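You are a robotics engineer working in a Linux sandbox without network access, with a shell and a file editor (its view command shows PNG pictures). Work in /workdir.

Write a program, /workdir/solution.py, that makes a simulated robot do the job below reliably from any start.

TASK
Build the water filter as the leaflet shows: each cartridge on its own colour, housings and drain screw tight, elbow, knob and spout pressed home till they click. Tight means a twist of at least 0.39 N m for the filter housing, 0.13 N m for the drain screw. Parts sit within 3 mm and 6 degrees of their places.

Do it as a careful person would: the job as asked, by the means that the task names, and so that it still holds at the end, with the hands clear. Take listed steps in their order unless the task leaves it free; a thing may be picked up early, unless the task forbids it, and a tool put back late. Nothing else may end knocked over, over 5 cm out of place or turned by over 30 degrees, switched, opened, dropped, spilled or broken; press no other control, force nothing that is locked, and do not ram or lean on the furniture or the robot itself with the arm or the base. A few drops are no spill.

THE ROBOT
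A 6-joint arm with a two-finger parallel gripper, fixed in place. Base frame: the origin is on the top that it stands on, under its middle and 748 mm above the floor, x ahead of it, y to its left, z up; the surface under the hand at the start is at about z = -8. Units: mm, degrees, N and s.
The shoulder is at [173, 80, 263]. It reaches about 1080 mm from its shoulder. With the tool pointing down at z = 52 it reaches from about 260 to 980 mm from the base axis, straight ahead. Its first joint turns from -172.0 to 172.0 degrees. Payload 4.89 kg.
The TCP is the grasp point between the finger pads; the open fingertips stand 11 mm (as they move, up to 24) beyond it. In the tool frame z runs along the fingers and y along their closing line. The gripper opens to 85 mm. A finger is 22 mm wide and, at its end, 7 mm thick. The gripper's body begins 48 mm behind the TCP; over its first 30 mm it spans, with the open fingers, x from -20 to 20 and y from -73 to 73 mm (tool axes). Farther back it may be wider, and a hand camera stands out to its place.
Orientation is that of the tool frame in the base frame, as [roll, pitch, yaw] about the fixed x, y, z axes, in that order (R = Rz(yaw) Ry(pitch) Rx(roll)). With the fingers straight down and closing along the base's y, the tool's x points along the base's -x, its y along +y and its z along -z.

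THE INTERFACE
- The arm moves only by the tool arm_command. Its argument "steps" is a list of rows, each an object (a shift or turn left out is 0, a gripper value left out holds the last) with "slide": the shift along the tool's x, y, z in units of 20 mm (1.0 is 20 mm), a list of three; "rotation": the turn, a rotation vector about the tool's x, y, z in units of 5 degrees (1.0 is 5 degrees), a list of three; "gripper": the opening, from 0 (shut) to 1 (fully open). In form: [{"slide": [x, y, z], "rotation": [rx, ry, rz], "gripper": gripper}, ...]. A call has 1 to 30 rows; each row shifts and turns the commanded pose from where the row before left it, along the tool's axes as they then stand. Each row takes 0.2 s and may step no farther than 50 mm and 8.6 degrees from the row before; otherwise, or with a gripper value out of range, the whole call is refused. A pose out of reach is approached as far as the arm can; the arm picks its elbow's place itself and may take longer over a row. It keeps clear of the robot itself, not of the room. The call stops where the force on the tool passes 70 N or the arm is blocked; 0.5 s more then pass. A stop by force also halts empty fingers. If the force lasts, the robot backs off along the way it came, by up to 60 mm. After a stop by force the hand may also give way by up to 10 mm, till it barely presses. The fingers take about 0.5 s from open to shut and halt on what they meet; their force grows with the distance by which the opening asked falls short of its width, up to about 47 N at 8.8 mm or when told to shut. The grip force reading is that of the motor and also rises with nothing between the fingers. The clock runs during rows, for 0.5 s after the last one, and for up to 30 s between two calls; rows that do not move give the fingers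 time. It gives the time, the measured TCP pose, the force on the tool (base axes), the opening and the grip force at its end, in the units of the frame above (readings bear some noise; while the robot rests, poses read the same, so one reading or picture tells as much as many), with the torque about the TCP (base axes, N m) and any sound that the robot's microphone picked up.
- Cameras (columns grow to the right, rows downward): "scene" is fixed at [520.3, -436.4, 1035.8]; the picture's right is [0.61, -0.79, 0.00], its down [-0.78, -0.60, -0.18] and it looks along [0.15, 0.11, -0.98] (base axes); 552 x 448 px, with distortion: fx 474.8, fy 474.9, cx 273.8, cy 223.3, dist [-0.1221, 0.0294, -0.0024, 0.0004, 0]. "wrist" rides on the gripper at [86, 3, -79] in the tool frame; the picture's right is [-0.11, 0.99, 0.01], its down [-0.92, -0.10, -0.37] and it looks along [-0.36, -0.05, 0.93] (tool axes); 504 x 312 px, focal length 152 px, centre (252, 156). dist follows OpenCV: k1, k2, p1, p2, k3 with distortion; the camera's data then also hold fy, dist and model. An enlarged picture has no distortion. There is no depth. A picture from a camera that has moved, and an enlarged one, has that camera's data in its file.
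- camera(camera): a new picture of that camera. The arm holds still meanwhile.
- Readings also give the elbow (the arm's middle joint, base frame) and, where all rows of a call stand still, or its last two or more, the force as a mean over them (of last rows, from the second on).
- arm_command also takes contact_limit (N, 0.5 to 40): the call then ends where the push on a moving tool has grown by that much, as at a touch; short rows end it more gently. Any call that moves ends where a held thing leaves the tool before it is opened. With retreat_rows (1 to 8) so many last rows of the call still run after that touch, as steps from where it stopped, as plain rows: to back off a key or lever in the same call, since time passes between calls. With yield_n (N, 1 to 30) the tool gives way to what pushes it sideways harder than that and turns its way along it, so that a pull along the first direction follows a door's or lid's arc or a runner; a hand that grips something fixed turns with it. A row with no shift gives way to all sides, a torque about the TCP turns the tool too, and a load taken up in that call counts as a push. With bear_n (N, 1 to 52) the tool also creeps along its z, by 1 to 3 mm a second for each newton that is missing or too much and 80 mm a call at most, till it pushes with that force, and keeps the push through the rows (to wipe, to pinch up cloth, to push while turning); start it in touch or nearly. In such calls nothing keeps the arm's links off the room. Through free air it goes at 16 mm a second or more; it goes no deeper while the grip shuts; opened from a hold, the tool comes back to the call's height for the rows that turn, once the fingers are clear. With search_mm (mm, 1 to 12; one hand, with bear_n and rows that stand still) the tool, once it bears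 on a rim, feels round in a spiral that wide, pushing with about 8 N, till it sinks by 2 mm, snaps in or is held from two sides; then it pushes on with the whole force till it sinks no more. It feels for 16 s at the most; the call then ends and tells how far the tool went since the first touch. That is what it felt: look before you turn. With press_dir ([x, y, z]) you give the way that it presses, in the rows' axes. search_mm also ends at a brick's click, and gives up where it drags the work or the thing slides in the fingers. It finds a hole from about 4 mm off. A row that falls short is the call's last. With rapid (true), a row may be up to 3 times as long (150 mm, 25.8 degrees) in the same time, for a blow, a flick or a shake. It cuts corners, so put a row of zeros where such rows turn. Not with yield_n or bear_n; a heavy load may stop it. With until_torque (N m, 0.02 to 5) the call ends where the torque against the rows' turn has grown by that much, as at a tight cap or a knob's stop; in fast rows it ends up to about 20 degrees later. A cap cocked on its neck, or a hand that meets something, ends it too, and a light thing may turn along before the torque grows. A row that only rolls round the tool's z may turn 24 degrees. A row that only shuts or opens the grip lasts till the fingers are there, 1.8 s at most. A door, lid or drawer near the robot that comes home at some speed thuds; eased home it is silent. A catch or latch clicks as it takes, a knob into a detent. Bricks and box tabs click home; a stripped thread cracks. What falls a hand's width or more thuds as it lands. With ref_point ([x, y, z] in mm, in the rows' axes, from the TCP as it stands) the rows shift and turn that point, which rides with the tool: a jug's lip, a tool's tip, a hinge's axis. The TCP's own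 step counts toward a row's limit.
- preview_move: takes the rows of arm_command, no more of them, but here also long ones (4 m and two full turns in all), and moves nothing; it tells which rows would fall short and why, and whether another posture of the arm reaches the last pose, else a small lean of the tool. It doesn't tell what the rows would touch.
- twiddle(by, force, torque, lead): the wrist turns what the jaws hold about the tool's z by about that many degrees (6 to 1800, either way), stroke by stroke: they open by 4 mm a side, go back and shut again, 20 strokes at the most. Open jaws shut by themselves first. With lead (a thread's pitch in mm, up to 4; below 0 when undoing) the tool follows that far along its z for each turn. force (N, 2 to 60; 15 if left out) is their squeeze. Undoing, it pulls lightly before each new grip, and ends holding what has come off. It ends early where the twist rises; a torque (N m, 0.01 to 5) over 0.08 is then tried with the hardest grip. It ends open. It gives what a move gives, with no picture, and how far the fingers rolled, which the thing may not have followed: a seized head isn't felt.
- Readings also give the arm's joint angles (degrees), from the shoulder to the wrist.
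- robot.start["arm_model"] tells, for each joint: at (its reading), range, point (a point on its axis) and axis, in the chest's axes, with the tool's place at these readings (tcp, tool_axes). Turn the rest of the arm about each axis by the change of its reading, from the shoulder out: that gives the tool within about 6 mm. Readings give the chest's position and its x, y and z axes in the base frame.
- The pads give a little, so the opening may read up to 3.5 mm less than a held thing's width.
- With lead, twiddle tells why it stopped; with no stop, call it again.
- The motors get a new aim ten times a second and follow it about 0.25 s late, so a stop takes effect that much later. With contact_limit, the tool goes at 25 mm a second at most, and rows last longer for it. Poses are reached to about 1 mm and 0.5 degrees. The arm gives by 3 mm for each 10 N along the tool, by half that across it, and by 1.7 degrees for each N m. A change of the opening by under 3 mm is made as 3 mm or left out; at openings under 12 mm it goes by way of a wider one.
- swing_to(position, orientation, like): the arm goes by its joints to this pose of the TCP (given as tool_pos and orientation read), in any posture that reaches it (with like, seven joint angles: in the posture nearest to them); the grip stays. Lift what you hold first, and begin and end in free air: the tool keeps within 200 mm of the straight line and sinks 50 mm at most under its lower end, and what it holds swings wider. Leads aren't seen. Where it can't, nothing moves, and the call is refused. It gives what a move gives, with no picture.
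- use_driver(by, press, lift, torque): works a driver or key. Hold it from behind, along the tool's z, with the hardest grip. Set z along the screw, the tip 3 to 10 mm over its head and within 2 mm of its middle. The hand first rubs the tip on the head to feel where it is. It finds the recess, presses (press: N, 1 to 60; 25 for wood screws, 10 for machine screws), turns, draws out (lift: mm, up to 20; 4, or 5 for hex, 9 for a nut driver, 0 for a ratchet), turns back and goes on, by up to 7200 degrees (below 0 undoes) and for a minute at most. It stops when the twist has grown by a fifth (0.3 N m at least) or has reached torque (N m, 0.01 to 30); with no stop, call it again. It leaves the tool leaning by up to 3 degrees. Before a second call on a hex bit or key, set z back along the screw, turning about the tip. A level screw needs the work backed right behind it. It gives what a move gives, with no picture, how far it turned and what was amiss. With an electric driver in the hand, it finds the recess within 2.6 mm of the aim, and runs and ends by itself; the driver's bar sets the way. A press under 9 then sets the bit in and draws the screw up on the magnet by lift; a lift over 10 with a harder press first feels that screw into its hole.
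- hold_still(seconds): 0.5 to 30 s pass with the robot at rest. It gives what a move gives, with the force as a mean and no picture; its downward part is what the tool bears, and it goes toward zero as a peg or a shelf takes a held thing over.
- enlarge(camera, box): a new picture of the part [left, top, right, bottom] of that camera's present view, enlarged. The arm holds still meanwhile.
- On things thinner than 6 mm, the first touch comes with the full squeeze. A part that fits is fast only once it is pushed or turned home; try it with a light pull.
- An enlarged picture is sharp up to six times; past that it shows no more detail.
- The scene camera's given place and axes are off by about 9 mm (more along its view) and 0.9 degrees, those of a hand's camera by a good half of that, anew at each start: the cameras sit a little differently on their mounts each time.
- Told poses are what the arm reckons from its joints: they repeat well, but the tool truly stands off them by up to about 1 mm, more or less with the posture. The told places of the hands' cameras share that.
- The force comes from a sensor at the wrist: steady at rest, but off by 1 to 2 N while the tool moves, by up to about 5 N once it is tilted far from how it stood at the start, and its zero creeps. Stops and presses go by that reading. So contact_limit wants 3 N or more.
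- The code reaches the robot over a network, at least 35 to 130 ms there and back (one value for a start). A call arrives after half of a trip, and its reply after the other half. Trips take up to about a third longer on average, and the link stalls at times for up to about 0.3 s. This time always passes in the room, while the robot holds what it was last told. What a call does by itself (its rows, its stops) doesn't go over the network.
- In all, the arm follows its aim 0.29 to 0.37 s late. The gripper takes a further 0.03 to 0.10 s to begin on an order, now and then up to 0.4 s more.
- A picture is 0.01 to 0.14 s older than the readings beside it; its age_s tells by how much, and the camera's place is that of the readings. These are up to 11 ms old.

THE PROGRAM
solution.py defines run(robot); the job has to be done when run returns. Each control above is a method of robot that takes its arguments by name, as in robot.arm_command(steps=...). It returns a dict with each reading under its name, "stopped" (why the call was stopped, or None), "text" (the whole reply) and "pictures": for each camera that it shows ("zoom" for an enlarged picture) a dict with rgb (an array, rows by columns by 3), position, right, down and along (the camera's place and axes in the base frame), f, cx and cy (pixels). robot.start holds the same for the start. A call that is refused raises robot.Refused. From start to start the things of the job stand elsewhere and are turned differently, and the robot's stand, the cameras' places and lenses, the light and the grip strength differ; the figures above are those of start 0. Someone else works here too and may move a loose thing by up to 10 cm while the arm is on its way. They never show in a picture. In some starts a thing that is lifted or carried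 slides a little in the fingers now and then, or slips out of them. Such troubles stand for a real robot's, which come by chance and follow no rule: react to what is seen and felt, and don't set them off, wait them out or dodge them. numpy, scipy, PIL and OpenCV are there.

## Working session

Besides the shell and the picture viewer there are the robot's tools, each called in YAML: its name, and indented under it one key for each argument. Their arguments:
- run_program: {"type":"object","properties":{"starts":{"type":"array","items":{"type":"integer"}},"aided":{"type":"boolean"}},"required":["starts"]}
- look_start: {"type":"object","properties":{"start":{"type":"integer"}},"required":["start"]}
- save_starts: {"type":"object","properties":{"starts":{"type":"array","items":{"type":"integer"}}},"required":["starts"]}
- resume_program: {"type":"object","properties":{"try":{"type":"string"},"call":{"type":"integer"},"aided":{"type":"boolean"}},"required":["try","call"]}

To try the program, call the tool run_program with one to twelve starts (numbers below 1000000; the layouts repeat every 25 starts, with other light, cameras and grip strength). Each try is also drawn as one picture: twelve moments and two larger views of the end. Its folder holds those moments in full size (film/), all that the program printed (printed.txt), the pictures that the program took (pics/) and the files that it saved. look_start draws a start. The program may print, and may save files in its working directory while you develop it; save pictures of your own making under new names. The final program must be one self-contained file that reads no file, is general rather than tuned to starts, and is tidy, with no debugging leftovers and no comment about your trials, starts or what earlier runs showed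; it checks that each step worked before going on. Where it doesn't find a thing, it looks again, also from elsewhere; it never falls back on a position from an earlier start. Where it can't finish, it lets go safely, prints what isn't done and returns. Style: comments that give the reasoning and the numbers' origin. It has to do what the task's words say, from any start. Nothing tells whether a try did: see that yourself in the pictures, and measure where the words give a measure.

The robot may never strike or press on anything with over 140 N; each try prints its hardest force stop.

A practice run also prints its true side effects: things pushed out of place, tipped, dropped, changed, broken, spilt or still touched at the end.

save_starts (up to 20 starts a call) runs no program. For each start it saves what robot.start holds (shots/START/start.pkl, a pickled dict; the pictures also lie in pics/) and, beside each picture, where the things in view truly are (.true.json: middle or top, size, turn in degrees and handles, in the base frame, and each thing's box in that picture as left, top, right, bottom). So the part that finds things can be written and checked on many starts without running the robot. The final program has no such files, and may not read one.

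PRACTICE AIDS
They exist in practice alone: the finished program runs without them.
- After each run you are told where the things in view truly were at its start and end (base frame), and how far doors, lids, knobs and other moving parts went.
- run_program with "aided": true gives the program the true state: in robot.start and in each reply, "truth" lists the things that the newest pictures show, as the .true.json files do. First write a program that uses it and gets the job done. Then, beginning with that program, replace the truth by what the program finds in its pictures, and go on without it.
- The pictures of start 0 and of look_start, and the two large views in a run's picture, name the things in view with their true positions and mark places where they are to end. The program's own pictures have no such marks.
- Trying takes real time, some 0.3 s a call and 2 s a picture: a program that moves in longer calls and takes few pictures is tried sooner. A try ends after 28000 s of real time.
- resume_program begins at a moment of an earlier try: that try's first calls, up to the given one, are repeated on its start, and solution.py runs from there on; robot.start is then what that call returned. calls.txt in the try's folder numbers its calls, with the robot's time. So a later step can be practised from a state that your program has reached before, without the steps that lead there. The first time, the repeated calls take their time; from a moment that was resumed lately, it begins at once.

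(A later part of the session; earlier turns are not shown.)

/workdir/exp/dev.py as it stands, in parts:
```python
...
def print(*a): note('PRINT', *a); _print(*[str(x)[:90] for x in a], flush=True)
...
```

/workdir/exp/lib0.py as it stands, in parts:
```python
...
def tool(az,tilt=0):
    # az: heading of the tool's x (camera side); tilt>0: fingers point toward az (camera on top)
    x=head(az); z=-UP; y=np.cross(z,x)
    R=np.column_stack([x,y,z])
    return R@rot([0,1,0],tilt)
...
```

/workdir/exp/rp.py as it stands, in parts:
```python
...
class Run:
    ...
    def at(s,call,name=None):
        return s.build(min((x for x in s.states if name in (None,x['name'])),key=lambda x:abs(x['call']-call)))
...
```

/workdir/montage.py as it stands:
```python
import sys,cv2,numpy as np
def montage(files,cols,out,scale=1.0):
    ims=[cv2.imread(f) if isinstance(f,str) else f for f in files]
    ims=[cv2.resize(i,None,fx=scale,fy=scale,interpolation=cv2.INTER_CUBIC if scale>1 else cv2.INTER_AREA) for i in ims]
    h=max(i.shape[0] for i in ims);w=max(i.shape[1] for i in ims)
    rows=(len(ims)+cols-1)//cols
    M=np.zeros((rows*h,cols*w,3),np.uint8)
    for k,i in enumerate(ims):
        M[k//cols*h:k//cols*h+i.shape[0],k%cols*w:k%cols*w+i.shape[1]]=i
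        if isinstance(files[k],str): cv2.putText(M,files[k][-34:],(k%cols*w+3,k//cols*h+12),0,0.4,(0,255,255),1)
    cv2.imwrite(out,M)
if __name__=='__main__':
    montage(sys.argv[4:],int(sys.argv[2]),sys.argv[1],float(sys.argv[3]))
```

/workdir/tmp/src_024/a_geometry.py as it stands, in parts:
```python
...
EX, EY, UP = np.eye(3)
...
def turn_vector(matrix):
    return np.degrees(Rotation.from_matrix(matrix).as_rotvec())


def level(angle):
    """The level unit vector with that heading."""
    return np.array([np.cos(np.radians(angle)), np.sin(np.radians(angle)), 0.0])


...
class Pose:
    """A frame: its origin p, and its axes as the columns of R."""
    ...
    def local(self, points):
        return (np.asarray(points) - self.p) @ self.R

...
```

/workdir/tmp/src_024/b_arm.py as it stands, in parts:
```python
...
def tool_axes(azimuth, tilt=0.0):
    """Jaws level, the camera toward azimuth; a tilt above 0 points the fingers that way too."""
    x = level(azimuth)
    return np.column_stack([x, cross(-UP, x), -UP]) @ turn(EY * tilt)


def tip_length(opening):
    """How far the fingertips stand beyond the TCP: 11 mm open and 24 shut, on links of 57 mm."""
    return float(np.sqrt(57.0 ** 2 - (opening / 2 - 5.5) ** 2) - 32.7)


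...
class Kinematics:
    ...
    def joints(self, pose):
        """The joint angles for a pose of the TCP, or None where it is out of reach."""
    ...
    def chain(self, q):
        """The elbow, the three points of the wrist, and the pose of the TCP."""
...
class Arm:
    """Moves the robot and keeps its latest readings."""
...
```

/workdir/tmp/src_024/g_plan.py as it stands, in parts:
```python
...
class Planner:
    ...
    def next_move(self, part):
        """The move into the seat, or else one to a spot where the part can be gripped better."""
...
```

```bash
cd /workdir && cat src/d_vision.py
```

```text
# --------------------------------------------------------------------------------------------------
# Vision. Light, colours and exposure vary, so parts are told by their outlines and by how they
# stand out from what is round them, never by a fixed colour.
# --------------------------------------------------------------------------------------------------

# Each tone as a function of the logarithms of red, green and blue, so that gain drops out.
TONES = {'light': lambda r, g, b: np.minimum(np.minimum(r, g), b),
         'dark': lambda r, g, b: -np.maximum(np.maximum(r, g), b),
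         'red': lambda r, g, b: r - g,
         'yellow': lambda r, g, b: 0.7 * g - b}
DIRECTIONS = 8
FINE = 64


def sample(image, pixels, mode=cv2.INTER_LINEAR):
    """The image at an array of (column, row); OpenCV takes under 32768 of them in a line."""
    flat = np.clip(pixels, -9, 9999).astype(np.float32).reshape(1, -1, 2)
    values = [cv2.remap(image, flat[:, first:first + 32000], None, mode)[0]
              for first in range(0, flat.shape[1], 32000)]
    return np.concatenate(values or [image[0, :0]]).reshape(pixels.shape[:-1] + image.shape[2:])


def joined(tiles):
    """Tiles stacked top to bottom, their exposures evened out at the seams."""
    steps = [np.median((above[-1] + 1.0) / (below[0] + 1.0), axis=0) for above, below in zip(tiles, tiles[1:])]
    gains = np.cumprod([np.ones(3)] + steps, axis=0)
    gains = np.float32(gains / np.median(gains, axis=0))
    return np.concatenate([tile * gain for tile, gain in zip(tiles, gains)])


def mosaic(rows):
    """One picture from rows of adjoining enlarged ones."""
    strips = [joined([tile['rgb'].swapaxes(0, 1) for tile in row]).swapaxes(0, 1) for row in rows]
    return dict(rows[0][0], rgb=np.ascontiguousarray(joined(strips)))


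def camera_pose(picture):
    axes = np.column_stack([picture['right'], picture['down'], picture['along']])
    return Pose(picture['position'], Rotation.from_matrix(axes).as_matrix())


class Shot:
    """A picture of the hand's camera, with the hand (spheres in the base frame) masked out."""

    def __init__(self, picture, hand, correction):
        self.told, self.told_focus = camera_pose(picture), picture['f']
        self.centre = np.array([picture['cx'], picture['cy']]) - 0.5
        self.correct(correction)
        # Whole numbers, FINE to a grey level, take half the memory of floats.
        self.image = (FINE * cv2.GaussianBlur(picture['rgb'], (0, 0), 0.9)).astype(np.uint16)
        # Most of a picture is flat, so its weaker slopes tell the grain.
        self.grain = max(0.7, float(np.percentile(np.linalg.norm(self.slopes(self.lattice(6))[..., 0], axis=2), 35)))
        self.open = self.beside(hand)
        self.maps = {}

    def correct(self, correction):
        """Apply the camera's true offset (3), turn (3) and change of focal length (percent)."""
        self.camera = self.told @ Pose(correction[:3], turn(correction[3:6]))
        self.eye = self.camera.p
        self.focus = self.told_focus * (1 + correction[6] / 100)

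    @property
    def rgb(self):
        return self.image / np.float32(FINE)

    def colours(self, pixels):
        return sample(self.image, pixels) / np.float32(FINE)

    def slopes(self, pixels):
        """How the three colours change there, to the right and downward."""
        return np.stack([self.colours(pixels + way) - self.colours(pixels - way) for way in np.eye(2)], axis=-1) / 2

    def lattice(self, spacing):
        steps = (np.arange((spacing - 1) / 2, size, spacing) for size in self.image.shape[1::-1])
        return np.stack(np.meshgrid(*steps), axis=-1)

    def beside(self, hand):
        """A mask of the pixels that the hand leaves open; it is worked out for every sixth."""
        hand = hand[self.camera.local(hand[:, :3])[:, 2] > hand[:, 3]]
        toward = hand[:, :3] - self.eye
        grazing = np.sqrt(dot(toward, toward) - hand[:, 3] ** 2)
        free = np.uint8([np.all(row @ toward.T < grazing, axis=1) for row in self.rays(self.lattice(6))])
        mask = cv2.resize(free, self.image.shape[1::-1], interpolation=cv2.INTER_NEAREST)
        return cv2.erode(mask, np.ones((7, 7), np.uint8), borderValue=0)

    def project(self, points):
        local = self.camera.local(points)
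        return self.centre + self.focus * local[..., :2] / np.maximum(local[..., 2:], 1e-3)

    def rays(self, pixels):
        flat = (pixels - self.centre) / self.focus
        return unit(np.concatenate([flat, np.ones_like(flat[..., :1])], axis=-1)) @ self.camera.R.T

    def pixel_size(self, point):
        return dist(point, self.eye) / self.focus

    def shows(self, points):
        return sample(self.open, self.project(points), cv2.INTER_NEAREST) > 0

    def contrast(self, tone):
        """How far each pixel stands out in that tone from the ground, 75 pixels round it: 0 to 255."""
        if tone not in self.maps:
            value = cv2.blur(TONES[tone](*cv2.split(np.log(self.rgb + 8))), (3, 3))
            ground = cv2.morphologyEx(cv2.blur(value, (9, 9)), cv2.MORPH_OPEN, np.ones((75, 75), np.uint8))
            self.maps[tone] = np.uint8(255 * np.clip((value - ground) / 0.6, 0, 1))
        return self.maps[tone]

    def line_map(self):
        """For each direction, stacked: how plainly a line of it passes within 2 pixels."""
        if 'lines' not in self.maps:
            cos = sin = 0
            for channel in cv2.split(self.image):
                right, down = (cv2.Sobel(channel, cv2.CV_32F, x, 1 - x, scale=1 / 8 / FINE) for x in (1, 0))
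                cos, sin = cos + right * right - down * down, sin + 2 * right * down
            power = np.hypot(cos, sin) + 1e-6
            weight = 255 * power / (power + np.float32(5 * self.grain) ** 2)
            layers = []
            for angle in np.linspace(0, 2 * np.pi, DIRECTIONS, endpoint=False, dtype=np.float32):
                match = np.maximum(-(cos * np.cos(angle) + sin * np.sin(angle)) / power, 0)
                layers.append(cv2.dilate((weight * match * match).astype(np.uint8), np.ones((5, 5), np.uint8)))
            self.maps['lines'] = np.stack(layers) * self.open
        return self.maps['lines']

    def outline(self, shape, pose, spacing, solids=()):
        """The points of a part's outline that this picture shows, and their directions in it."""
        points, tangents = shape.outline(pose, self.eye, spacing)
        seen = self.shows(points) & ~hidden(points, self.eye, solids)
        points, tangents = points[seen], tangents[seen]
        return points, unit(self.project(points + 0.1 * tangents) - self.project(points))


class Camera:
    """Takes enlarged pictures with the hand's camera."""

    def __init__(self, arm):
        self.arm, self.picture = arm, arm.robot.start['pictures']['wrist']
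        self.lens = arm.pose.inverse() @ camera_pose(self.picture)
        self.frame = np.array(self.picture['rgb'].shape[1::-1], float)
        self.correction = np.zeros(7)

    def tiles(self, low, high, zoom):
        """The region between two corners of the plain picture, enlarged piece by piece."""
        tile = self.frame / zoom
        counts = np.clip(np.ceil((high - low) / tile - 0.05), 1, int(zoom)).astype(int)
        first = np.clip((low + high - counts * tile) / 2, 0, self.frame - counts * tile)

        def piece(corner):
            box = np.r_[corner, np.minimum(corner + tile, self.frame)]
            return self.arm.robot.enlarge(camera='wrist', box=box.clip(0).tolist())['pictures']['zoom']

        rows = [[piece(first + tile * (i, j)) for i in range(counts[0])] for j in range(counts[1])]
        return Shot(mosaic(rows), carried(self.arm.pose, hand_spheres(self.arm.opening, self.lens)), self.correction)

    def panorama(self):
        return self.tiles(0 * self.frame, self.frame, 3)

    def look(self, points, margin=10.0, pixel_size=0.45):
        """A picture of the points and so much round them, in which a pixel spans no more than that."""
        local = (self.arm.pose @ self.lens).local(points)
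        scale = self.picture['f'] / np.maximum(local[:, 2:], 20)
        middle = self.picture['cx'], self.picture['cy']
        low = np.clip(middle + ((local[:, :2] - margin) * scale).min(axis=0), 0, self.frame - 1)
        high = np.clip(middle + ((local[:, :2] + margin) * scale).max(axis=0), low + 1, self.frame)
        # Past six times an enlargement shows nothing more.
        zoom = max(min(self.frame / (high - low)), round(1 / (pixel_size * np.median(scale))))
        return self.tiles(low, high, min(zoom, 6))


def emphasis(along):
    """Each outline point's direction as a number, and its weight.

    Rare directions count for more: straight lines are everywhere, and it is ends and bends that tell a part.
    """
    numbers = np.round(np.arctan2(along[:, 1], along[:, 0]) / np.pi * DIRECTIONS).astype(int) % DIRECTIONS
    weights = np.bincount(numbers)[numbers] ** -0.5
    return numbers, weights * len(weights) / max(weights.sum(), 1e-9)


class Edges:
    """The edges that a picture shows within reach (in mm) of a part's outline."""

    def __init__(self, shot, shape, pose, reach, solids=()):
        self.shot, self.size = shot, shot.pixel_size(pose @ shape.middle)
        spacing = max(2.5 * self.size, 1.0)
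        points, along = shot.outline(shape, pose, spacing, solids)
        normals = along[:, ::-1] * (1, -1)
        span = max(1.5, reach / self.size)
        step = max(0.5, span / 16)
        offsets = step * np.arange(-np.ceil(span / step) - 1, np.ceil(span / step) + 2)
        pixels = shot.project(points)[:, None] + offsets[:, None] * normals[:, None]
        slopes = shot.slopes(pixels)
        crossing, running = (np.linalg.norm(dot(slopes, way[:, None, None]), axis=2) for way in (normals, along))
        before, here, after = crossing[:, :-2], crossing[:, 1:-1], crossing[:, 2:]
        # An edge is a peak that runs within 27 degrees of the outline; the nearer one is preferred.
        peaks = (here > before) & (here >= after) & (here > 2 * running[:, 1:-1]) & (here > 2.5 * shot.grain)
        merit = peaks * np.sqrt(here) * np.exp(-0.8 * (offsets[1:-1] / span) ** 2)
        rows = np.flatnonzero(peaks.any(axis=1))
        best = rows, merit[rows].argmax(axis=1)
        between = 0.5 * (before - after)[best] / (before - 2 * here + after)[best]
        self.points, self.normals = points[rows], normals[rows]
        self.pixels = pixels[:, 1:-1][best] + (step * between)[:, None] * self.normals
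        # Each point's weight is booked to the half of the part that it is on.
        upper = (pose.local(points) - shape.middle) @ shape.longest > 0
        weights = emphasis(along)[1][:, None] * np.c_[~upper, upper]
        self.weights, self.sought = weights[rows], weights.sum(axis=0)
        self.tolerance = 0.35 + 0.6 * self.size

    def misses(self, motion=Pose()):
        """How far the outline, so moved, is from these edges, in mm."""
        return dot(self.shot.project(motion @ self.points) - self.pixels, self.normals) * self.size


def robust_step(misses, start, spread, soft):
    """A Gauss-Newton step that makes the misses small, discounting those well over soft.

    The unknowns stand at start, and are drawn to zero with the given standard deviations.
    """
    now = misses(0 * start)
    slopes = np.column_stack([(misses(1e-3 * way) - now) / 1e-3 for way in np.eye(len(start))])
    prior = np.diag(1 / np.square(spread))
    step = 0 * start
    for _ in range(6):
        # Neighbouring edge points err alike, so each counts as a tenth of a measurement.
        weights = 0.1 / (soft ** 2 + (now + slopes @ step) ** 2)
        step = -np.linalg.solve(slopes.T * weights @ slopes + prior, slopes.T @ (weights * now) + prior @ start)
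    return step


def fit(shape, pose, shots, spread, reach=4.0, solids=(), frame=None):
    """Pull a part's outline onto the edges in the pictures.

    spread: how freely it shifts along and turns about the axes of frame, by default level axes
    through its foot if it stands, else through its middle. Gives its pose, and the share of the
    outline in view that lies on edges.
    """
    frame = frame or Pose(pose.p if pose.z[2] > 0.9 else pose @ shape.middle)
    guess, change = pose, np.zeros(6)

    def motion(x):
        return frame @ Pose(x[:3], turn(x[3:])) @ frame.inverse()

    for span in np.geomspace(reach, 0.8, 2 + int(2 * np.log(max(reach, 1)))):
        found = [Edges(shot, shape, pose, span, solids) for shot in shots]
        tolerance = np.concatenate([np.full(len(edges.points), edges.tolerance) for edges in found])
        undo = motion(change).inverse()

        def misses(step):
            moved = motion(change + step) @ undo
            return np.concatenate([edges.misses(moved) for edges in found])

        step = robust_step(misses, change, spread, np.maximum(span / 3, tolerance / 2))
        hits = (np.abs(misses(step)) < tolerance) @ np.concatenate([edges.weights for edges in found])
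        change = change + step
        pose = motion(change) @ guess
    # The added points keep a scrap of outline from passing for the whole, and one half alone won't do.
    sought = sum(edges.sought for edges in found)
    share = hits.sum() / (sought.sum() + 10)
    return pose, min(share, 1.7 * np.min((hits + 20 * share) / (sought + 20)))


def ground_grid(centre, radius, height, spacing=3.5):
    """Level points that fill a circle."""
    steps = np.arange(-radius, radius + 1e-6, spacing)
    x, y = (values.ravel() for values in np.meshgrid(steps, steps))
    return np.c_[x + centre[0], y + centre[1], np.full(len(x), height)][np.hypot(x, y) <= radius]


def standing_out(shots, tone, places, pattern, solids):
    """The mean contrast at a pattern of points over each place, in the pictures that show it."""
    total, count = np.zeros((2, len(places)))
    middles = places + pattern.mean(axis=0)
    for shot in shots:
        seen = np.flatnonzero(shot.shows(middles))
        seen = seen[~hidden(middles[seen], shot.eye, solids)]
        total[seen] += sample(shot.contrast(tone), shot.project(places[seen] + pattern[:, None])).mean(axis=0)
        count[seen] += 1
    return total / np.maximum(count, min(len(shots), 1.4))


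def line_scores(shape, pose, shifts, shots, solids=()):
    """How well the part's outline lies on lines, for each of these shifts of its pose."""
    total, count = np.zeros(len(shifts)), 12
    for shot in shots:
        points, along = shot.outline(shape, pose, np.clip(shape.reach / 8, 3, 7), solids)
        layers, weights = emphasis(along)
        lines = shot.line_map()
        pixels = np.clip(shot.project(points + shifts[:, None]) + 0.5, 0, np.array(lines.shape[:0:-1]) - 1)
        total += lines[layers, pixels[..., 1].astype(int), pixels[..., 0].astype(int)] @ weights / 255
        count += len(points)
    return total / count


def seek(shape, poses, shifts, shots, spread, solids=(), frame=None):
    """As fit, from those of the poses and their shifts that suit the pictures best."""
    scores = np.array([line_scores(shape, pose, shifts, shots, solids) for pose in poses])
    guesses = [poses[k].shifted(shifts[scores[k].argmax()]) for k in np.argsort(-scores.max(axis=1))[:3]]
    return max((fit(shape, guess, shots, spread, 3.0, solids, frame) for guess in guesses), key=lambda found: found[1])


def top_view(shot, image, corner, size, spacing):
    """The image laid onto a level rectangle that begins at the corner; x runs along its columns."""
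    row = corner + np.outer(np.arange(0, size[0], spacing), EX)
    return sample(image, np.float32([shot.project(row + y * EY) for y in np.arange(0, size[1], spacing)]))


def peaks_of(image, window, count):
    """The (column, row) of the highest local maxima."""
    rows, columns = np.nonzero((image == ndimage.maximum_filter(image, window)) & (image > 0))
    return np.c_[columns, rows][np.argsort(-image[rows, columns])[:count]]


def base_guesses(shot):
    """Poses and scales of the base, from pairs of bull's-eyes such as its bosses make."""
    # The table is about level with the robot's foot, which puts the bosses near this height.
    corner, spacing = np.r_[shot.eye[:2] - 600, 40.0], 1.5
    view = top_view(shot, np.log(shot.rgb[..., 2] + 8) * shot.open, corner, (1200, 1200), spacing)
    slope = cv2.Sobel(view, -1, 1, 0) + 1j * cv2.Sobel(view, -1, 0, 1)
    doubled = (slope ** 2 / (np.abs(slope) ** 2 + 0.2)).astype(np.complex64)
    x, y = np.meshgrid(*[spacing * np.arange(-18, 19)] * 2)
    pattern = np.exp(2j * np.arctan2(y, x)) * (np.abs(np.hypot(x, y) - 16) < 11)
    roundness = cv2.filter2D(doubled.real, -1, pattern.real) + cv2.filter2D(doubled.imag, -1, pattern.imag)
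    centres = corner + spacing * np.c_[peaks_of(roundness, 21, 7), np.zeros(7)]
    for middle, end in itertools.permutations(centres, 2):
        scale = dist(middle, end) / BOSS_PITCH
        if 0.85 < scale < 1.4:
            for yaw in heading(end - middle) + np.array([0, 180]):
                axes = turn(UP * yaw)
                yield Pose(middle - axes @ (BOSSES[0] + 39 * UP) * scale, axes), scale


def calibrate(pose, scale, shots, correction, reaches):
    """Fit the base's pose and scale together with the camera's error, from views of the base."""
    # The camera's error is told to be about 5 mm and 0.5 degrees; the base may be anywhere.
    spread = np.r_[5, 5, 9, 0.5, 0.5, 0.5, 0.5, np.full(5, 50.0)]
    for reach in reaches:
        found = []
        for shot in shots:
            shot.correct(correction)
            shape = Shape(BASE_RODS, scale)
            # Each view is matched on its own first: they don't agree until the camera is known.
            shifts = ground_grid((0, 0), reach, 0, 1.5)
            near = pose.shifted(shifts[line_scores(shape, pose, shifts, [shot]).argmax()]) if reach > 3 else pose
            near, share = fit(shape, near, [shot], (9, 9, 9, 0.01, 0.01, 3), min(reach, 2.5))
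            if share > 0.4:
                edges = Edges(shot, shape, near, 0.8)
                edges.points = near.local(edges.points)
                found.append(edges)
        if len(found) < 2:
            raise Trouble('the base shows in too few views')

        def moved(x):
            return pose.shifted(x[7:10]).turned(turn(UP * x[10]))

        def misses(x):
            for edges in found:
                edges.shot.correct(correction + x[:7])
            grown = Pose(moved(x).p, moved(x).R * (1 + x[11] / 100))
            return np.concatenate([edges.misses(grown) for edges in found])

        soft = np.concatenate([np.full(len(edges.points), edges.tolerance / 2) for edges in found])
        step = robust_step(misses, np.r_[correction, np.zeros(5)], spread, np.maximum(soft, reach / 15))
        pose, scale, correction = moved(step), scale * (1 + step[11] / 100), correction + step[:7]
    for shot in shots:
        shot.correct(correction)
    return pose, scale, correction


def find_base(shots):
    """The likeliest pose and scale of the base, and the share of its outline that is there."""
    best = (None, 1.0, 0.0)
    for shot in shots:
        for pose, scale in base_guesses(shot):
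            pose, share = fit(Shape(BASE_RODS, scale), pose, [shot], (9, 9, 9, 0.01, 0.01, 3))
            if share > best[2] and shot.shows(pose @ (np.array(PORTS + BOSSES) * scale)).sum() >= 5:
                best = pose, scale, share
    return best
```

```bash
cd /workdir && cat src/e_search.py; cat exp/dev.py exp/rp.py exp/q1.py build.py ed.py
```

```text
# How freely a fit may shift and turn a thing along and about x, y and z:
FLAT = (9, 9, 0.01, 0.01, 0.01, 5)  # a large one, flat on the table
RESTING = (9, 9, 0.3, 0.3, 0.3, 20)  # a part on a top of known height
SEATED = (0.8, 0.8, 6, 2, 2, 20)  # a part in its seat
SLIPPED = (3, 0.4, 4, 1, 10, 2)  # a part between the pads, in the tool's axes
LOOSE = (9, 9, 5, 6, 6, 20)


def colour_at(shots, points, solids=()):
    """The median colour of those of the points that the pictures show."""
    colours = np.concatenate([
        shot.colours(shot.project(points[shot.shows(points) & ~hidden(points, shot.eye, solids)])) for shot in shots])
    return np.median(colours, axis=0) if len(colours) else np.full(3, np.nan)


def has_tone(colour, tone):
    """Whether a colour, as a share of white, can be of that tone; the bounds are wide on purpose."""
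    red, green, blue = colour
    return {None: True, 'dark': max(colour) < 0.38, 'red': green < 0.68 * red,
            'yellow': blue < 0.8 * green and green < 1.05 * red,
            'light': min(colour) > 0.38 and max(colour) < 1.4 * min(colour)}[tone]


class Part:
    """One part of the kit, and where it was last seen."""

    def __init__(self, kind, scale, pose=None):
        self.kind, self.scale, self.pose = kind, scale, pose
        self.shape = Shape(kind.rods, scale)
        self.jutting = self.shape.skin[(self.shape.skin[:, 0] > 12 * scale) & (kind.period == 360)]
        self.failed_grasps, self.cramped = [], False
        self.at, self.facing = None, 0.0  # its place on the base, and its heading there
        # Whether it is in that place, won't lift out of it, and has clicked or is tight.
        self.seated = self.stuck = self.fast = False
        self.proud = np.inf  # how far it stands above where it is when home

    @property
    def middle(self):
        return self.pose @ self.shape.middle

    def solids(self, pose=None):
        return [rod.placed(pose or self.pose) for rod in self.shape.rods]

    def twins(self, pose):
        """The poses in which it looks as in this one, as far as they matter to where it is gripped."""
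        if self.kind in (RING, KNOB):
            return [pose @ Pose(R=turn(UP * spin)) for spin in range(0, 360, self.kind.period or 15)]
        return [pose] + [pose @ tipped(2 * self.shape.middle[2], 180)] * self.kind.two_ended

    def rests(self):
        return [Pose(rest.p * self.scale, rest.R) for rest in self.kind.rests]

    def colour(self, pose, shots, solids):
        skin = np.concatenate([rod.skin(3.0) for rod in self.shape.rods if not rod.clear])
        return colour_at(shots, pose @ skin, list(solids) + [rod.placed(pose) for rod in self.shape.rods])

    def has_room(self, pose, solids):
        """Whether it is about clear of the solids at that pose. Only an upright part can have its foot in a hole."""
        sunk = np.any([solid.distance(pose @ self.shape.skin) < -2 for solid in solids], axis=0).mean()
        return sunk < 0.07 + 0.18 * (pose.z[2] > 0.9)

    def guesses(self, rest, places, shots, solids):
        """The likeliest poses in which it rests in that way on one of the places."""
        kind, shape = self.kind, self.shape
        # The part turns about its core, so that the colour there holds for every heading.
        height, radius = np.multiply(kind.core, self.scale)
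        core = rest @ (height * UP)
        rest = rest.shifted(core * (-1, -1, 0))
        if kind.tone:
            inner, outer = (standing_out(shots, kind.tone, places, core[2] * UP + size * spokes(count), solids)
                            for size, count in ((radius, 5), (radius + 26, 9)))
            # It is sought where the tone is strongest, and where it is most of an island.
            seeds = {tuple(places[seed] // 16): places[seed] for merit in (inner, np.maximum(inner - outer, 0))
                     for seed in best_apart(merit, places, 24, 8 + int(len(places) / 100 / shape.reach))}
            patches = [places[np.linalg.norm(places - seed, axis=1) < 16] for seed in seeds.values()]
        else:
            cells = np.unique(places[:, :2] // 80, axis=0, return_inverse=True)[1].ravel()
            patches = [places[cells == cell] for cell in range(cells.max() + 1)]
        # Headings are tried so closely that no end of the part is off by more than 4 mm.
        sweep = np.linalg.norm((rest @ shape.skin)[:, :2], axis=1).max()
        round_from_above = abs(rest.z[2]) > 0.9 and kind.period < 360
        yaws = [0] if round_from_above else np.arange(0, 360, np.degrees(8 / sweep))
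        merits, guesses = [], []
        for patch in patches:
            middle = patch.mean(axis=0)
            poses = [Pose(middle, turn(UP * yaw)) @ rest for yaw in yaws]
            near = in_the_way(solids, shots, middle, 2 * shape.reach + 20)
            if kind.tone and len(poses) > 30:
                # A long part's other end has the same tone, which rules most headings out.
                ends = np.array([pose @ shape.rods[0].circle(0.4, 0.9 * shape.rods[0].radii[0], 15)[0]
                                 for pose in poses])
                contrast = standing_out(shots, kind.tone, ends.reshape(-1, 3), np.zeros((1, 3)), near)
                poses = [poses[k] for k in np.argsort(-contrast.reshape(len(poses), -1).mean(axis=1))[:24]]
            scores = np.array([line_scores(shape, pose, patch - middle, shots, near) for pose in poses])
            for place in best_apart(scores.max(axis=0), patch, 32, 2):
                guesses.append(poses[scores[:, place].argmax()].shifted(patch[place] - middle))
                merits.append(scores[:, place].max() * self.has_room(guesses[-1], near))
        middles = np.reshape([pose @ shape.middle for pose in guesses], (-1, 3))
        return [guesses[best] for best in best_apart(merits, middles, 10, 10)]

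    def prop_up(self, pose, eye, shots):
        """The best fit among the raised and tilted poses that look much like this one to the eye."""
        shape, middle = self.shape, pose @ self.shape.middle
        sight = (eye - middle) / (eye - middle)[2]
        step = 48 / np.ceil(shape.reach / 12)
        # An end that rises along the sight line moves aside too, which turns the part.
        poses = [pose.turned(turn(tilt + UP * (yaw + cross(tilt, pose.z) * cross(pose.z, sight))), middle)
                 for tilt in ground_grid((0, 0), 48, 0, step) for yaw in (-0.7 * step, 0, 0.7 * step)]
        shifts = np.concatenate([ground_grid(rise * sight, 10.5, rise) for rise in range(-15, 46, 5)])
        return seek(shape, poses, shifts, shots, LOOSE)

    def search(self, rest, places, shots, solids, white, propped):
        """(merit, pose) for where it may be on one of the places, at rest in that way or propped up."""
        if propped:
            # In a single view a part that is propped up looks much as it does lying flat.
            finds = [self.prop_up(pose, shot.eye, shots)
                     for shot in shots for pose in self.guesses(rest, places, [shot], ())[:3]]
        else:
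            finds = [fit(self.shape, pose, shots, RESTING, 4.0, solids)
                     for pose in self.guesses(rest, places, shots, solids)]
        for pose, share in finds:
            if has_tone(self.colour(pose, shots, solids) / white, self.kind.tone):
                # A single view doesn't tell how high a thing is, so it is easier to deceive.
                yield share * min(0.7 * sum(shot.shows(pose @ self.shape.middle) for shot in shots), 1), pose


def best_apart(scores, points, gap, count):
    """The numbers of the best-scoring points that lie at least that far apart."""
    scores = np.array(scores, float)
    for _ in range(count):
        if scores.any():
            best = scores.argmax()
            scores[np.linalg.norm(points - points[best], axis=1) < gap] = 0
            yield best


def in_the_way(solids, shots, centre, radius):
    """Those of the solids that may hide some of a ball in one of the pictures."""
    lines = np.concatenate([np.linspace(centre, shot.eye, 30) for shot in shots])
    return [solid for solid in solids if solid.distance(lines).min() < radius + 12]


def find_table_end(shots, frame):
    """A frame on the table's end, x outward, where the wood meets the bluish edging; None if that doesn't show."""
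    x, y = np.meshgrid(np.arange(200, 800, 2.0), np.arange(-400, 400, 8.0))
    best = (0.4, None)
    for yaw in np.arange(-12, 12.1, 0.5):
        turned, total, count = frame.turned(turn(UP * yaw)), 0.0, 20
        points = turned @ np.dstack([x, y, 0 * x])
        for shot in shots:
            blue = np.log(shot.colours(shot.project(points)) + 8) @ (-1, 0, 1)
            seen = shot.shows(points)
            seen = seen[:, 3:] & seen[:, :-3]
            total = total + np.sum(seen * np.clip(2 * (blue[:, 3:] - blue[:, :-3]), -1, 1), axis=0)
            count = count + seen.sum(axis=0)
        if np.max(total / count) > best[0]:
            best = np.max(total / count), turned.shifted((x[0, np.argmax(total / count)] + 3) * turned.x)
    return best[1]


def find_boards(shots, table, white):
    """The leaflets as boxes that take in the stand behind them.

    Any long straight edge may be a board's foot; it is one where, all round the rim, the paper is
    nearly white and lighter than what lies beyond.
    """
    corners = np.array([(x * BOARD_WIDTH / 2, 0, z * BOARD_HEIGHT) for x, z in ((-1, 0), (1, 0), (1, 1), (-1, 1))])
    sides = list(zip(corners, np.roll(corners, -1, axis=0)))
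    rim = np.concatenate([np.linspace(a, b, 14)[1:-1] for a, b in sides])
    inward = np.repeat([4 * cross(unit(b - a), EY) for a, b in sides], 12, axis=0)
    light = [cv2.dilate(np.log(TONES['light'](*cv2.split(shot.rgb / white)) + 0.05), np.ones((3, 3), np.uint8))
             for shot in shots]

    def merits(pose, size, shifts, first=None):
        total, count = 0.0, 30
        for shot, image in zip(shots, light):
            inner, outer = (pose @ (size * rim + side * inward)[:first] + shifts[:, None] for side in (1, -1))
            seen = shot.shows(inner) & shot.shows(outer)
            paper, beyond = sample(image, shot.project(inner)), sample(image, shot.project(outer))
            votes = np.where(paper > np.log(0.68), np.clip((paper - beyond) / 0.3, -0.5, 1), -0.5)
            total, count = total + (seen * votes).sum(axis=1), count + seen.sum(axis=1)
        return total / count

    feet = []
    for shot, image in zip(shots, light):
        lines = cv2.createLineSegmentDetector(scale=0.5).detect((200 + 75 * image).clip(0, 255).astype(np.uint8))[0]
        for rays in shot.rays(np.reshape([] if lines is None else lines, (-1, 2, 2))):
            a, b = shot.eye + rays * (table + 2 - shot.eye[2]) / rays[:, 2:]
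            if rays[:, 2].max() < -0.4 and 80 < dist(a, b) < 1.5 * BOARD_WIDTH:
                along = unit(b - a) * np.sign(cross(b - a, a - shot.eye)[2])
                pose = Pose((a + b) / 2, turn(UP * heading(along)) @ turn(-EX * BOARD_LEAN))
                feet.append((merits(pose, dist(a, b) / BOARD_WIDTH, np.zeros((1, 3)), 12)[0], pose))
    guesses, boards = [], []
    for _, pose in sorted(feet, key=lambda foot: -foot[0])[:16]:
        shifts = np.outer(np.arange(-200, 201, 5), pose.x)
        for size in np.arange(0.9, 1.35, 0.02):
            scores = merits(pose, size, shifts)
            guesses.append((scores.max(), pose.shifted(shifts[scores.argmax()]), size))
    for merit, pose, size in sorted(guesses, key=lambda guess: -guess[0]):
        board = Box(size * corners[0], size * corners[2] + 100 * EY, pose)
        if merit > 0.26 and all(dist(board.middle, other.middle) > BOARD_WIDTH for other in boards):
            boards.append(board)
            board.merit = merit  # DEV
    return boards


import time as _time, traceback as _tb, pickle as _pk, sys as _sys
np.set_printoptions(precision=1, suppress=True, linewidth=200)
_S = dict(t=0.0, truth=[], calls=0)
_N = open('notes.txt', 'w'); _print = print
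def note(*a): _print('%.0f #%d' % (_S['t'], _S['calls']), *a, file=_N, flush=True)
def print(*a): note('PRINT', *a); _print(*[str(x)[:90] for x in a], flush=True)
class _Robot:
    def __init__(s, r): s.r, s.start, s.Refused = r, r.start, r.Refused
    def __getattr__(s, name):
        def call(**k):
            r = getattr(s.r, name)(**k); _S['calls'] += 1
            _S['t'] = r.get('time', _S['t'])
            if r.get('truth'): _S['truth'] = r['truth'] + _S['truth'][:30]
            if r.get('heard'): note('    HEARD', r['heard'])
            if r.get('stopped') and not any(w in k for w in ('contact_limit', 'until_torque')): note('    STOP', r['stopped'][:150])
            return r
        return call
_NAMES = {'white cartridge': 'sediment', 'black cartridge': 'carbon', 'orange cartridge': 'resin', 'knob': 'flow knob', 'base': 'filter base'}
def _true(part, pose=None):
    pose = pose or part.pose
    pts = pose @ part.shape.skin; mid = pose @ part.shape.middle
    T = [t for t in _S['truth'] if _NAMES.get(part.kind.name, part.kind.name) in t['name']]
    if not T: return ''
    t = min(T, key=lambda t: round(dist(t['centre'], mid) / 30))
    return 'TRUE%s tilt %s' % (np.array(t['centre']) - mid, t['tilt'])
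def _final(f, robot):
    "judge the end state from the truth (aided only)"
    T = robot.camera(camera='scene').get('truth') or []
    T += robot.camera(camera='wrist').get('truth') or []
    B = [t for t in T if t['name'] == 'filter base']
    for t in T if B else ():
        off = turn(-UP * B[0]['yaw']) @ (np.array(t['centre']) - B[0]['centre']) / f.bench.scale + 21 * UP
        if np.hypot(*off[:2]) < 140: note('FINAL', t['name'], off, 'turn %.0f' % wrap(t['yaw'] - B[0]['yaw']), 'tilt', t.get('tilt'))
_run = run
def run(robot):
    log = []; old = Camera.tiles
    def tiles(s, low, high, zoom):
        _S['truth'] = []; first = _S['calls'] + 1
        sh = old(s, low, high, zoom); sh.number = len(log)
        log.append((sh.image.shape[0] // 312, sh.image.shape[1] // 504, s.arm.pose.p, s.arm.pose.R, s.arm.opening)); return sh
    Camera.tiles = tiles
    me = []; init = Fitter.__init__
    def _init(s, r): init(s, r); me.append(s)
    Fitter.__init__ = _init
    states = []
    def spy(name):
        f = getattr(Fitter, name)
        def g(s, *a, **k):
            b = s.bench; P = lambda p: p and (p.p, p.R); B = lambda x: x and (x.pose.p, x.pose.R, x.half)
            conv = lambda v: ('part', b.parts.index(v)) if v in b.parts else ('pose', P(v)) if isinstance(v, Pose) else ('shots', [x.number for x in v]) if isinstance(v, list) and v and isinstance(v[0], Shot) else ('v', v if type(v) in (int, float, tuple, str) else None)
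            states.append(dict(name=name, call=_S['calls'], shot=len(log), args=[conv(v) for v in a], base=P(b.base), scale=b.scale, table=b.table, white=b.white, walls=[B(x) for x in b.walls], centre=b.centre, rack=B(b.rack), ridge=B(b.ridge), boards=[B(x) for x in b.boards],
                               parts=[(p.kind.name, P(p.pose), p.at, p.facing, p.seated, p.fast) for p in b.parts], tool=P(s.arm.pose), held=b.held and b.parts.index(b.held), hold=P(b.hold), q=s.arm.q, opening=s.arm.opening))
            return f(s, *a, **k)
        setattr(Fitter, name, g)
    for name in ('transfer', 'match', 'sight_hold', 'sight_base', 'install', 'find', 'screw_down', 'press_home'): spy(name)
    try: _run(_Robot(robot)); _final(me[0], robot)
    except Exception: _tb.print_exc(file=_sys.stdout); raise
    finally:
        s = me[0]; note('END cpu %.0f' % _time.process_time())
        _pk.dump(dict(log=log, states=states, lens=(s.camera.lens.p, s.camera.lens.R), cal=(s.bench.base.p, s.bench.base.R, s.bench.scale, s.camera.correction)), open('log.pkl', 'wb'))
"replay: R=Run('018_start0'); f,args,shots=R.at(call,name) rebuilds the Fitter at a logged call; draw(shot,[(shape,pose,colour)])"
import sys; sys.path+=['.','exp']
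from data import *
import types,sol,builtins
from montage import montage
np.set_printoptions(precision=1,suppress=True,linewidth=200)
sol.note=lambda *a:print(*a); sol._true=lambda *a:''
class Run:
    def __init__(s,name):
        s.d=glob.glob('/workdir/runs/'+name)[0]; s.L=pickle.load(open(s.d+'/log.pkl','rb')); s.F=files(s.d); s.lens=Pose(*s.L['lens'])
        s.first=np.r_[0,np.cumsum([r*c for r,c,*_ in s.L['log']])]; s.states=s.L['states']; s.st=int(s.d.split('start')[-1].split('_')[0])
    def shot(s,n):
        rows,cols,tp,tR,w=s.L['log'][n]; F=iter(s.F[s.first[n]:])
        sh=Shot(mosaic([[pic(next(F)) for i in range(cols)] for j in range(rows)]),carried(Pose(tp,tR),hand_spheres(w,s.lens)),s.L['cal'][3]); sh.tool=Pose(tp,tR); return sh
    def at(s,call,name=None):
        return s.build(min((x for x in s.states if name in (None,x['name'])),key=lambda x:abs(x['call']-call)))
    def build(s,x):
        f=Fitter(types.SimpleNamespace(start=pickle.load(open('shots/%d/start.pkl'%(s.st%25),'rb')))); b=f.bench
        f.camera.lens=f.planner.lens=s.lens
        P=lambda p:p and Pose(*p); B=lambda v:v and Box(-v[2],v[2],Pose(v[0],v[1]))
        b.base,b.scale,b.table,b.white,b.walls,b.rack,b.ridge,b.boards=P(x['base']),x['scale'],x['table'],x['white'],[B(v) for v in x.get('walls',[])],B(x['rack']),B(x['ridge']),[B(v) for v in x['boards']]
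        b.centre=P(s.states[0]['base']).p
        for name,pose,at,facing,seated,fast in x['parts']:
            p=Part([k for k,_ in KIT if k.name==name][0],b.scale,P(pose)); p.at,p.facing,p.seated,p.fast=at,facing,seated,fast; b.parts.append(p)
        f.arm.pose=f.arm.aim=P(x['tool']); f.arm.q=x['q']; f.arm.opening=x['opening']
        if x.get('held') is not None: b.held,b.hold=b.parts[x['held']],P(x['hold'])
        args=[b.parts[v] if t=='part' else P(v) if t=='pose' else [s.shot(n) for n in v] if t=='shots' else v for t,v in x['args']]
        n=iter(range(x['shot'],9999)); f.camera.look=lambda *a,**k:s.shot(next(n))
        return f,args,x
def draw(shot,items,solids=(),size=620,crop=None,gain=1.3):
    im=np.clip(shot.rgb[...,::-1]*gain,0,255).astype('u1'); lo=np.zeros(2)
    if crop is not None:
        px=shot.project(crop); lo=np.clip(px.min(0)-25,0,None).astype(int); hi=(px.max(0)+25).astype(int); im=im[lo[1]:hi[1],lo[0]:hi[0]]
    k=size/max(im.shape); im=cv2.resize(im,None,fx=k,fy=k,interpolation=cv2.INTER_CUBIC)
    for (shape,pose),c in zip(items,[(0,255,0),(255,0,255),(0,255,255),(255,255,0)]*9):
        for u in (shot.project(shot.outline(shape,pose,7*shot.pixel_size(pose@shape.middle)/k,solids)[0])-lo+0.5)*k-0.5: cv2.circle(im,tuple((u*16).astype(int)),12,c,-1,cv2.LINE_AA,4)
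    return im
from rp import *
ims=[]
for st,call,name in eval(sys.argv[1]):
    R=Run('%s_start%d'%(sys.argv[2],st))
    f,args,x=R.at(call,name); b=f.bench
    part=b.held or args[0]; S=args[1] if name=='match' else [R.shot(x['shot'])]
    old=part.pose if name=='match' else f.arm.pose@b.hold; getattr(f,name)(*args); pose=part.pose
    for sh in S: ims.append(draw(sh,[(part.shape,pose),(part.shape,old)],b.solids(part),size=480,crop=pose@part.shape.skin))
montage(ims,4,'tmp/m1.png')
import sys,glob
src=''.join(open(f).read() for f in sorted(glob.glob('/workdir/src/*.py')))
for f in sys.argv[1:]: src+='\n'+(open(f).read() if f.endswith('.py') else f)+'\n'
open('/workdir/solution.py','w').write(src.rstrip()+'\n')
open('/workdir/sol.py','w').write(''.join(open(f).read() for f in sorted(glob.glob('/workdir/src/*.py'))))
compile(src,'solution.py','exec')
def sub(f,a,b):
    import glob
    f=glob.glob('/workdir/src/'+f+'*')[0] if len(f)==1 else f
    s=open(f).read(); assert s.count(a)==1,(f,s.count(a),a); open(f,'w').write(s.replace(a,b))
def cut(f,a,b,new):
    "replace from the start of a up to (not including) b"
    import glob
    f=glob.glob('/workdir/src/'+f+'*')[0] if len(f)==1 else f
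    s=open(f).read(); assert s.count(a)==1,(f,s.count(a),a); i=s.index(a); j=s.index(b,i+1) if b else len(s); open(f,'w').write(s[:i]+new+s[j:])
```

```bash
cd /workdir && ls runs | tail -12; d=runs/024_start219; grep -n "PART" $d/notes.txt | tail -3; awk '/PART 11|PART 10/{p=1} p' $d/notes.txt | tail -70; cat $d/printed.txt | tail -30
```

```text
022_start214
022_start215
022_start217
023_start215
024_start211
024_start215
024_start216
024_start218
024_start219
024_start220
024_start221
024_start223
158:369 #276 PART 9 housing 76.0
182:484 #323 PART 10 housing 0.0
218:643 #393 PART 11 housing -76.0
556 #365   searched [-0.9  1.1  9.7] [ 1.6  1.  -0.5]
559 #368   match housing 1 0.50 [-0.4  0.5 -1.4] 0.5 TRUE[-1.1  0.1  2.9] tilt 0
559 #368   sits [-0.5  0.1 -1.4] lean 0.5 yaw 0.0
559 #368   sits [-0.5  0.1 -1.4] lean 0.5 yaw 0.0
559 #368   proud 6.9
559 #368   stroke 330
563 #370   base 0.63 [-0.6 -0.   0. ] 0.37 [ 616.3 -219.5   -8.1]
575 #375   turned 330 [-0.5  0.4  5.4] [-0.6 -0.1  0.6] -0.03 36.0 20.0 None
586 #377   turned 661 [-0.4  0.5  2.7] [-0.5  0.1  0.1] 0.0 36.0 20.3 None
607 #381   turned 991 [-0.8  0.4  0.4] [ 0.4 -0.5 -3.1] 0.02 36.0 20.5 None
628 #385   turned 1299 [-1.1  0.   0.8] [-4.2  1.5  0.2] -0.08 36.0 20.1 stopped in row 4: the torque grew by the
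636 #388     twist -164.2 0.1 [-3.  -2.3  9.3]
637 #389     twist -162.4 0.36 [-2.8 -2.3  9.5]
638 #390     twist -160.9 0.6 [-3.4 -2.3 10.2]
641 #391   slow way out
643 #393   match housing 1 0.58 [-0.5 -0.6  0.8] 0.1 TRUE[-0.3  0.1 -1.1] tilt 0
643 #393   sits [ 0.1 -0.9  0.8] lean 0.1 yaw 0.0
643 #393   proud 0.8
643 #393 PART 11 housing -76.0
643 #393   plan az 46 tilt 60 -> az 150 tilt -30 cost 9 14 [ 567.6 -149.8   33.8]
653 #396   match housing 1 0.54 [-0.7 -0.1  0.2] 0.6 TRUE[-0.2  0.  -0.3] tilt 90
658 #400   gripped 0.0 35.4 [ 0.3 -2.9  1.3] 33.8
660 #401 PRINT housing: the jaws missed it
665 #410   match housing 2 0.58 [-0.4 -0.   1.1] 1.0 TRUE[ 0.2  0.1 -1.4] tilt 90
665 #410   sits [-275.8 -220.2  -72.1] lean 88.7 yaw 0.0
665 #410   plan az 45 tilt 60 -> az 150 tilt -29 cost 15 20 [ 567.6 -149.8   33.8]
667 #412   match housing 1 0.61 [-0. -0.  0.] 0.1 TRUE[ 0.2  0.1 -1.4] tilt 90
676 #416   gripped 0.0 35.4 [ 0.6 -2.8  1.2] 31.9
678 #417 PRINT housing: the jaws missed it
684 #426   match housing 2 0.60 [ 0.4  0.2 -0.5] 0.2 TRUE[-0.2 -0.1 -0.9] tilt 90
684 #426   sits [-275.6 -219.8  -72.6] lean 88.4 yaw 0.0
684 #426   plan az 45 tilt 60 -> az 150 tilt -28 cost 21 26 [ 567.6 -149.8   33.8]
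685 #429   match housing 1 0.61 [-0.1 -0.1  0.1] 0.2 TRUE[-0.1 -0.1 -1. ] tilt 90
694 #433   gripped 0.0 35.4 [ 0.4 -2.9  1.2] 31.0
696 #434 PRINT housing: the jaws missed it
701 #443   match housing 2 0.59 [-0.1 -0.   0.2] 0.1 TRUE[ 0.1 -0.  -1.2] tilt 90
701 #443   sits [-275.8 -220.   -72.3] lean 88.7 yaw 0.0
701 #443   plan az 45 tilt 30 -> az 135 tilt -59 cost 25 31 [ 567.6 -149.8   33.8]
703 #446   match housing 1 0.59 [ 0.1  0.  -0.1] 0.0 TRUE[ 0.  -0.1 -1.2] tilt 90
712 #450   gripped 0.0 35.4 [ 0.2 -2.9  1.4] 33.7
713 #451 PRINT housing: the jaws missed it
719 #460   match housing 2 0.57 [-0.1 -0.   0.1] 0.1 TRUE[ 0.1 -0.  -1.2] tilt 90
719 #460   sits [-275.8 -220.   -72.3] lean 88.8 yaw 0.0
719 #460   plan az 45 tilt 60 -> az 150 tilt -29 cost 27 32 [ 567.6 -149.8   33.8]
721 #463   match housing 1 0.58 [ 0.   0.1 -0. ] 0.1 TRUE[ 0.  -0.1 -1.2] tilt 90
726 #467   gripped 0.0 35.4 [ 0.  -2.6  1.1] 29.5
727 #468 PRINT housing: the jaws missed it
727 #468 PRINT Not done: housing, drain screw, elbow, knob, spout
728 #469 FINAL filter base [ 0.  0. 21.] turn 0 tilt 0
728 #469 FINAL seal ring [-76.7  23.2  28.5] turn -7 tilt 0
728 #469 FINAL sediment cartridge [-76.7  23.2  78.1] turn -159 tilt 0
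728 #469 FINAL seal ring [ 0.1 23.2 28.5] turn -179 tilt 0
728 #469 FINAL core tube [ 0.1 23.2 73.5] turn 74 tilt 0
728 #469 FINAL carbon cartridge [-0.5 22.6 78.1] turn -19 tilt 0
728 #469 FINAL seal ring [75.7 23.2 28.5] turn -176 tilt 0
728 #469 FINAL core tube [-76.1  23.9  73.5] turn 141 tilt 0
728 #469 FINAL resin cartridge [75.  22.6 78.1] turn 24 tilt 180
728 #469 FINAL filter housing [ 0.1 23.2 85.6] turn -121 tilt 0
728 #469 FINAL filter housing [75.7 23.2 85.6] turn 74 tilt 0
728 #469 FINAL filter base [ 0.  0. 21.] turn 0 tilt 0
728 #469 FINAL seal ring [-76.7  23.2  28.5] turn -7 tilt 0
728 #469 FINAL sediment cartridge [-76.7  23.2  78.1] turn -159 tilt 0
728 #469 FINAL seal ring [ 0.1 23.2 28.5] turn -179 tilt 0
728 #469 FINAL carbon cartridge [-0.5 22.6 78.1] turn -19 tilt 0
728 #469 FINAL seal ring [75.7 23.2 28.5] turn -176 tilt 0
728 #469 FINAL core tube [-76.1  23.9  73.5] turn 141 tilt 0
728 #469 FINAL resin cartridge [75.  22.6 78.1] turn 24 tilt 180
728 #469 FINAL filter housing [ 0.1 23.2 85.6] turn -121 tilt 0
728 #469 FINAL filter housing [75.7 23.2 85.6] turn 74 tilt 0
728 #469 END cpu 86
orange cartridge: it has slipped out of the jaws
housing: the jaws missed it
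housing: the jaws missed it
housing: the jaws missed it
housing: the jaws missed it
housing: the jaws missed it
Not done: housing, drain screw, elbow, knob, spout
```

```bash
cd /workdir && d=runs/024_start219; ls $d $d/film; sed -n 392,404p $d/calls.txt | cut -c1-600; ls $d/pics | tail -3
```

```text
runs/024_start219:
calls.txt
film
film.png
log.pkl
notes.txt
pics
printed.txt
solution.py

runs/024_start219/film:
00_0s.png
01_31s.png
02_90s.png
03_122s.png
04_157s.png
05_201s.png
06_253s.png
07_317s.png
08_399s.png
09_500s.png
10_627s.png
11_728s.png
392 643.3 s arm_command
393 643.4 s enlarge
394 650.7 s arm_command
395 653.2 s arm_command
396 653.2 s enlarge
397 654.6 s arm_command
398 655.4 s arm_command
399 656.7 s arm_command
400 658.2 s arm_command
401 659.5 s arm_command
402 660.6 s arm_command
403 661.8 s arm_command
404 662.9 s arm_command
512_scene.png
513_wrist.json
513_wrist.png
```

```bash
cd /workdir && cat > solution.py <<'EOF'
def run(robot):
    print(robot.start['text'][:1500])
    r=robot.camera(camera='wrist')
    r=robot.enlarge(camera='wrist',box=[126,100,378,256])
    r=robot.camera(camera='scene')
EOF
export OMP_NUM_THREADS=1 OPENBLAS_NUM_THREADS=1
cat > tmp/a.py <<'EOF'
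import sys; sys.path+=['exp']
from rp import *
R=Run('024_start219'); f,args,x=R.at(393,'install'); part=args[0]
m=f.planner.next_move(part); print(part.pose.p,part.pose.z,m.grasp.tool.p,m.grasp.tool.z,m.grasp.tool.y,f.arm.kinematics.joints(m.grasp.tool), m.grasp.width, part.pose.local(m.grasp.tool.p),part.pose.local(m.grasp.tool@(tip_length(m.grasp.width)*UP)), part.scale)
EOF
python3 tmp/a.py
```

```text
[ 631.7 -199.4   25.5] [0. 0. 1.] [ 631.7 -199.4  155.8] [ 0.  0. -1.] [0.5 0.9 0. ] [-32.   26.  103.1 129.1  90.   -2. ] 35.438073642315686 [  0.    0.  130.2] [  0.    0.  107.3] 1.0674118566962556
```

resume_program:
  try: "024_start219"
  call: 399
  aided: true

```text
start 219: the program ran to its end; ended at 657 s after 3 calls; force stops 0; side effects: none; picture: runs/025_start219/film.png
truly, at the start (base frame, mm): filter base middle [616.0, -218.0, 15.0], turned -38.0 degrees; seal ring middle [453.0, -276.0, 7.0], turned -61.0 degrees; core tube middle [777.0, -516.0, 46.0], turned -121.0 degrees; sediment cartridge middle [659.0, -49.0, 35.0], turned 175.0 degrees; seal ring middle [519.0, -338.0, 7.0], turned 129.0 degrees; core tube middle [804.0, -455.0, 46.0], turned 24.0 degrees; carbon cartridge middle [751.0, -173.0, 35.0], turned -32.0 degrees; seal ring middle [595.0, -398.0, 7.0], turned 131.0 degrees; core tube middle [830.0, -393.0, 46.0], turned 105.0 degrees; resin cartridge middle [426.0, -352.0, 35.0], turned -158.0 degrees; filter housing middle [360.0, -149.0, 19.0], turned 147.0 degrees; filter housing middle [215.0, -155.0, 19.0], turned -136.0 degrees; filter housing middle [479.0, -59.0, 19.0], turned 3.0 degrees; inlet elbow middle [856.0, -514.0, -1.0], turned -155.0 degrees; drain screw middle [677.0, -532.0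, 4.0], turned 115.0 degrees; flow knob middle [992.0, -376.0, 6.0], turned -12.0 degrees
truly, at the end (base frame, mm): filter base middle [614.0, -218.0, 15.0], turned -43.0 degrees; seal ring middle [571.0, -144.0, 23.0], turned -50.0 degrees; sediment cartridge middle [571.0, -144.0, 76.0], turned 158.0 degrees; seal ring middle [631.0, -200.0, 23.0], turned 138.0 degrees; core tube middle [631.0, -200.0, 71.0], turned 31.0 degrees; carbon cartridge middle [630.0, -200.0, 76.0], turned -62.0 degrees; seal ring middle [690.0, -255.0, 23.0], turned 141.0 degrees; core tube middle [572.0, -144.0, 71.0], turned 98.0 degrees; resin cartridge middle [689.0, -255.0, 76.0], turned -19.0 degrees; filter housing middle [631.0, -200.0, 84.0], turned -164.0 degrees; filter housing middle [215.0, -155.0, 19.0], turned -136.0 degrees; filter housing middle [690.0, -255.0, 84.0], turned 31.0 degrees; inlet elbow middle [856.0, -514.0, -1.0], turned -155.0 degrees; drain screw middle [677.0, -532.0, 4.0], turned 115.0 degrees; flow knob middle [992.0, -376.0, 6.0], turned -12.0 degrees; filter spout middle [846.0, -308.0, 65.0], turned 112.0 degrees
time: 656.7
tool_pos: [175.7, -224.8, 153.2]
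orientation: [158.1, -51.2, 81.1]
contact_force: [0.4, -2.7, 1.0]
wrist_torque: [0.12, 0.13, 0.19]
grip_width: 51.1
grasp_force: 0.0
joint angles: [-110.5, 8.1, 0.0, 134.1, 88.8, 77.3, -7.4]
elbow: [46.0, -57.8, 684.0]
out of reach, approached as far as the arm can: row 3 (row 3: the arm would meet the robot's body; short by 3.0 mm and 1.0 degrees)
joints allow a turn about the tool's z of: [0.0, -160.0]
chest position: [-0.1, -0.2, 263.1]
chest axes: [[1.0, 0.0, 0.0], [0.0, 1.0, 0.0], [0.0, 0.0, 1.0]]
```

```bash
cd /workdir && cat > exp/e30.py <<'EOF'
def note(*a): pass
def run(robot):
    import pickle
    arm=Arm(robot); K=arm.kinematics; rng=np.random.default_rng(0); out=[]
    while len(out)<500:
        b=rng.uniform(-110,60); r=rng.uniform(150,520)
        pose=Pose(r*level(b)+rng.choice([15,30,60,120,200])*UP,tool_axes(rng.uniform(0,360),rng.choice(range(-60,61,10))))
        q=K.joints(pose)
        if q is None: continue
        qs=np.linspace(arm.q,q,31); way=[K.chain(x)[1] for x in qs]; way[0]=arm.pose
        rows=[{'slide':(a.local(b.p)/20).round(6).tolist(),'rotation':(turn_vector(a.R.T@b.R)/5).round(6).tolist()} for a,b in zip(way,way[1:])]
        try: t=robot.preview_move(steps=rows)
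        except robot.Refused as e: print(e); continue
        if len(out)<6: print({k:v for k,v in t.items() if k!='pictures'})
        out.append((qs,t['text']))
    pickle.dump(out,open('prev.pkl','wb'))
EOF
python3 build.py exp/e30.py
```

```text
(no output)
```

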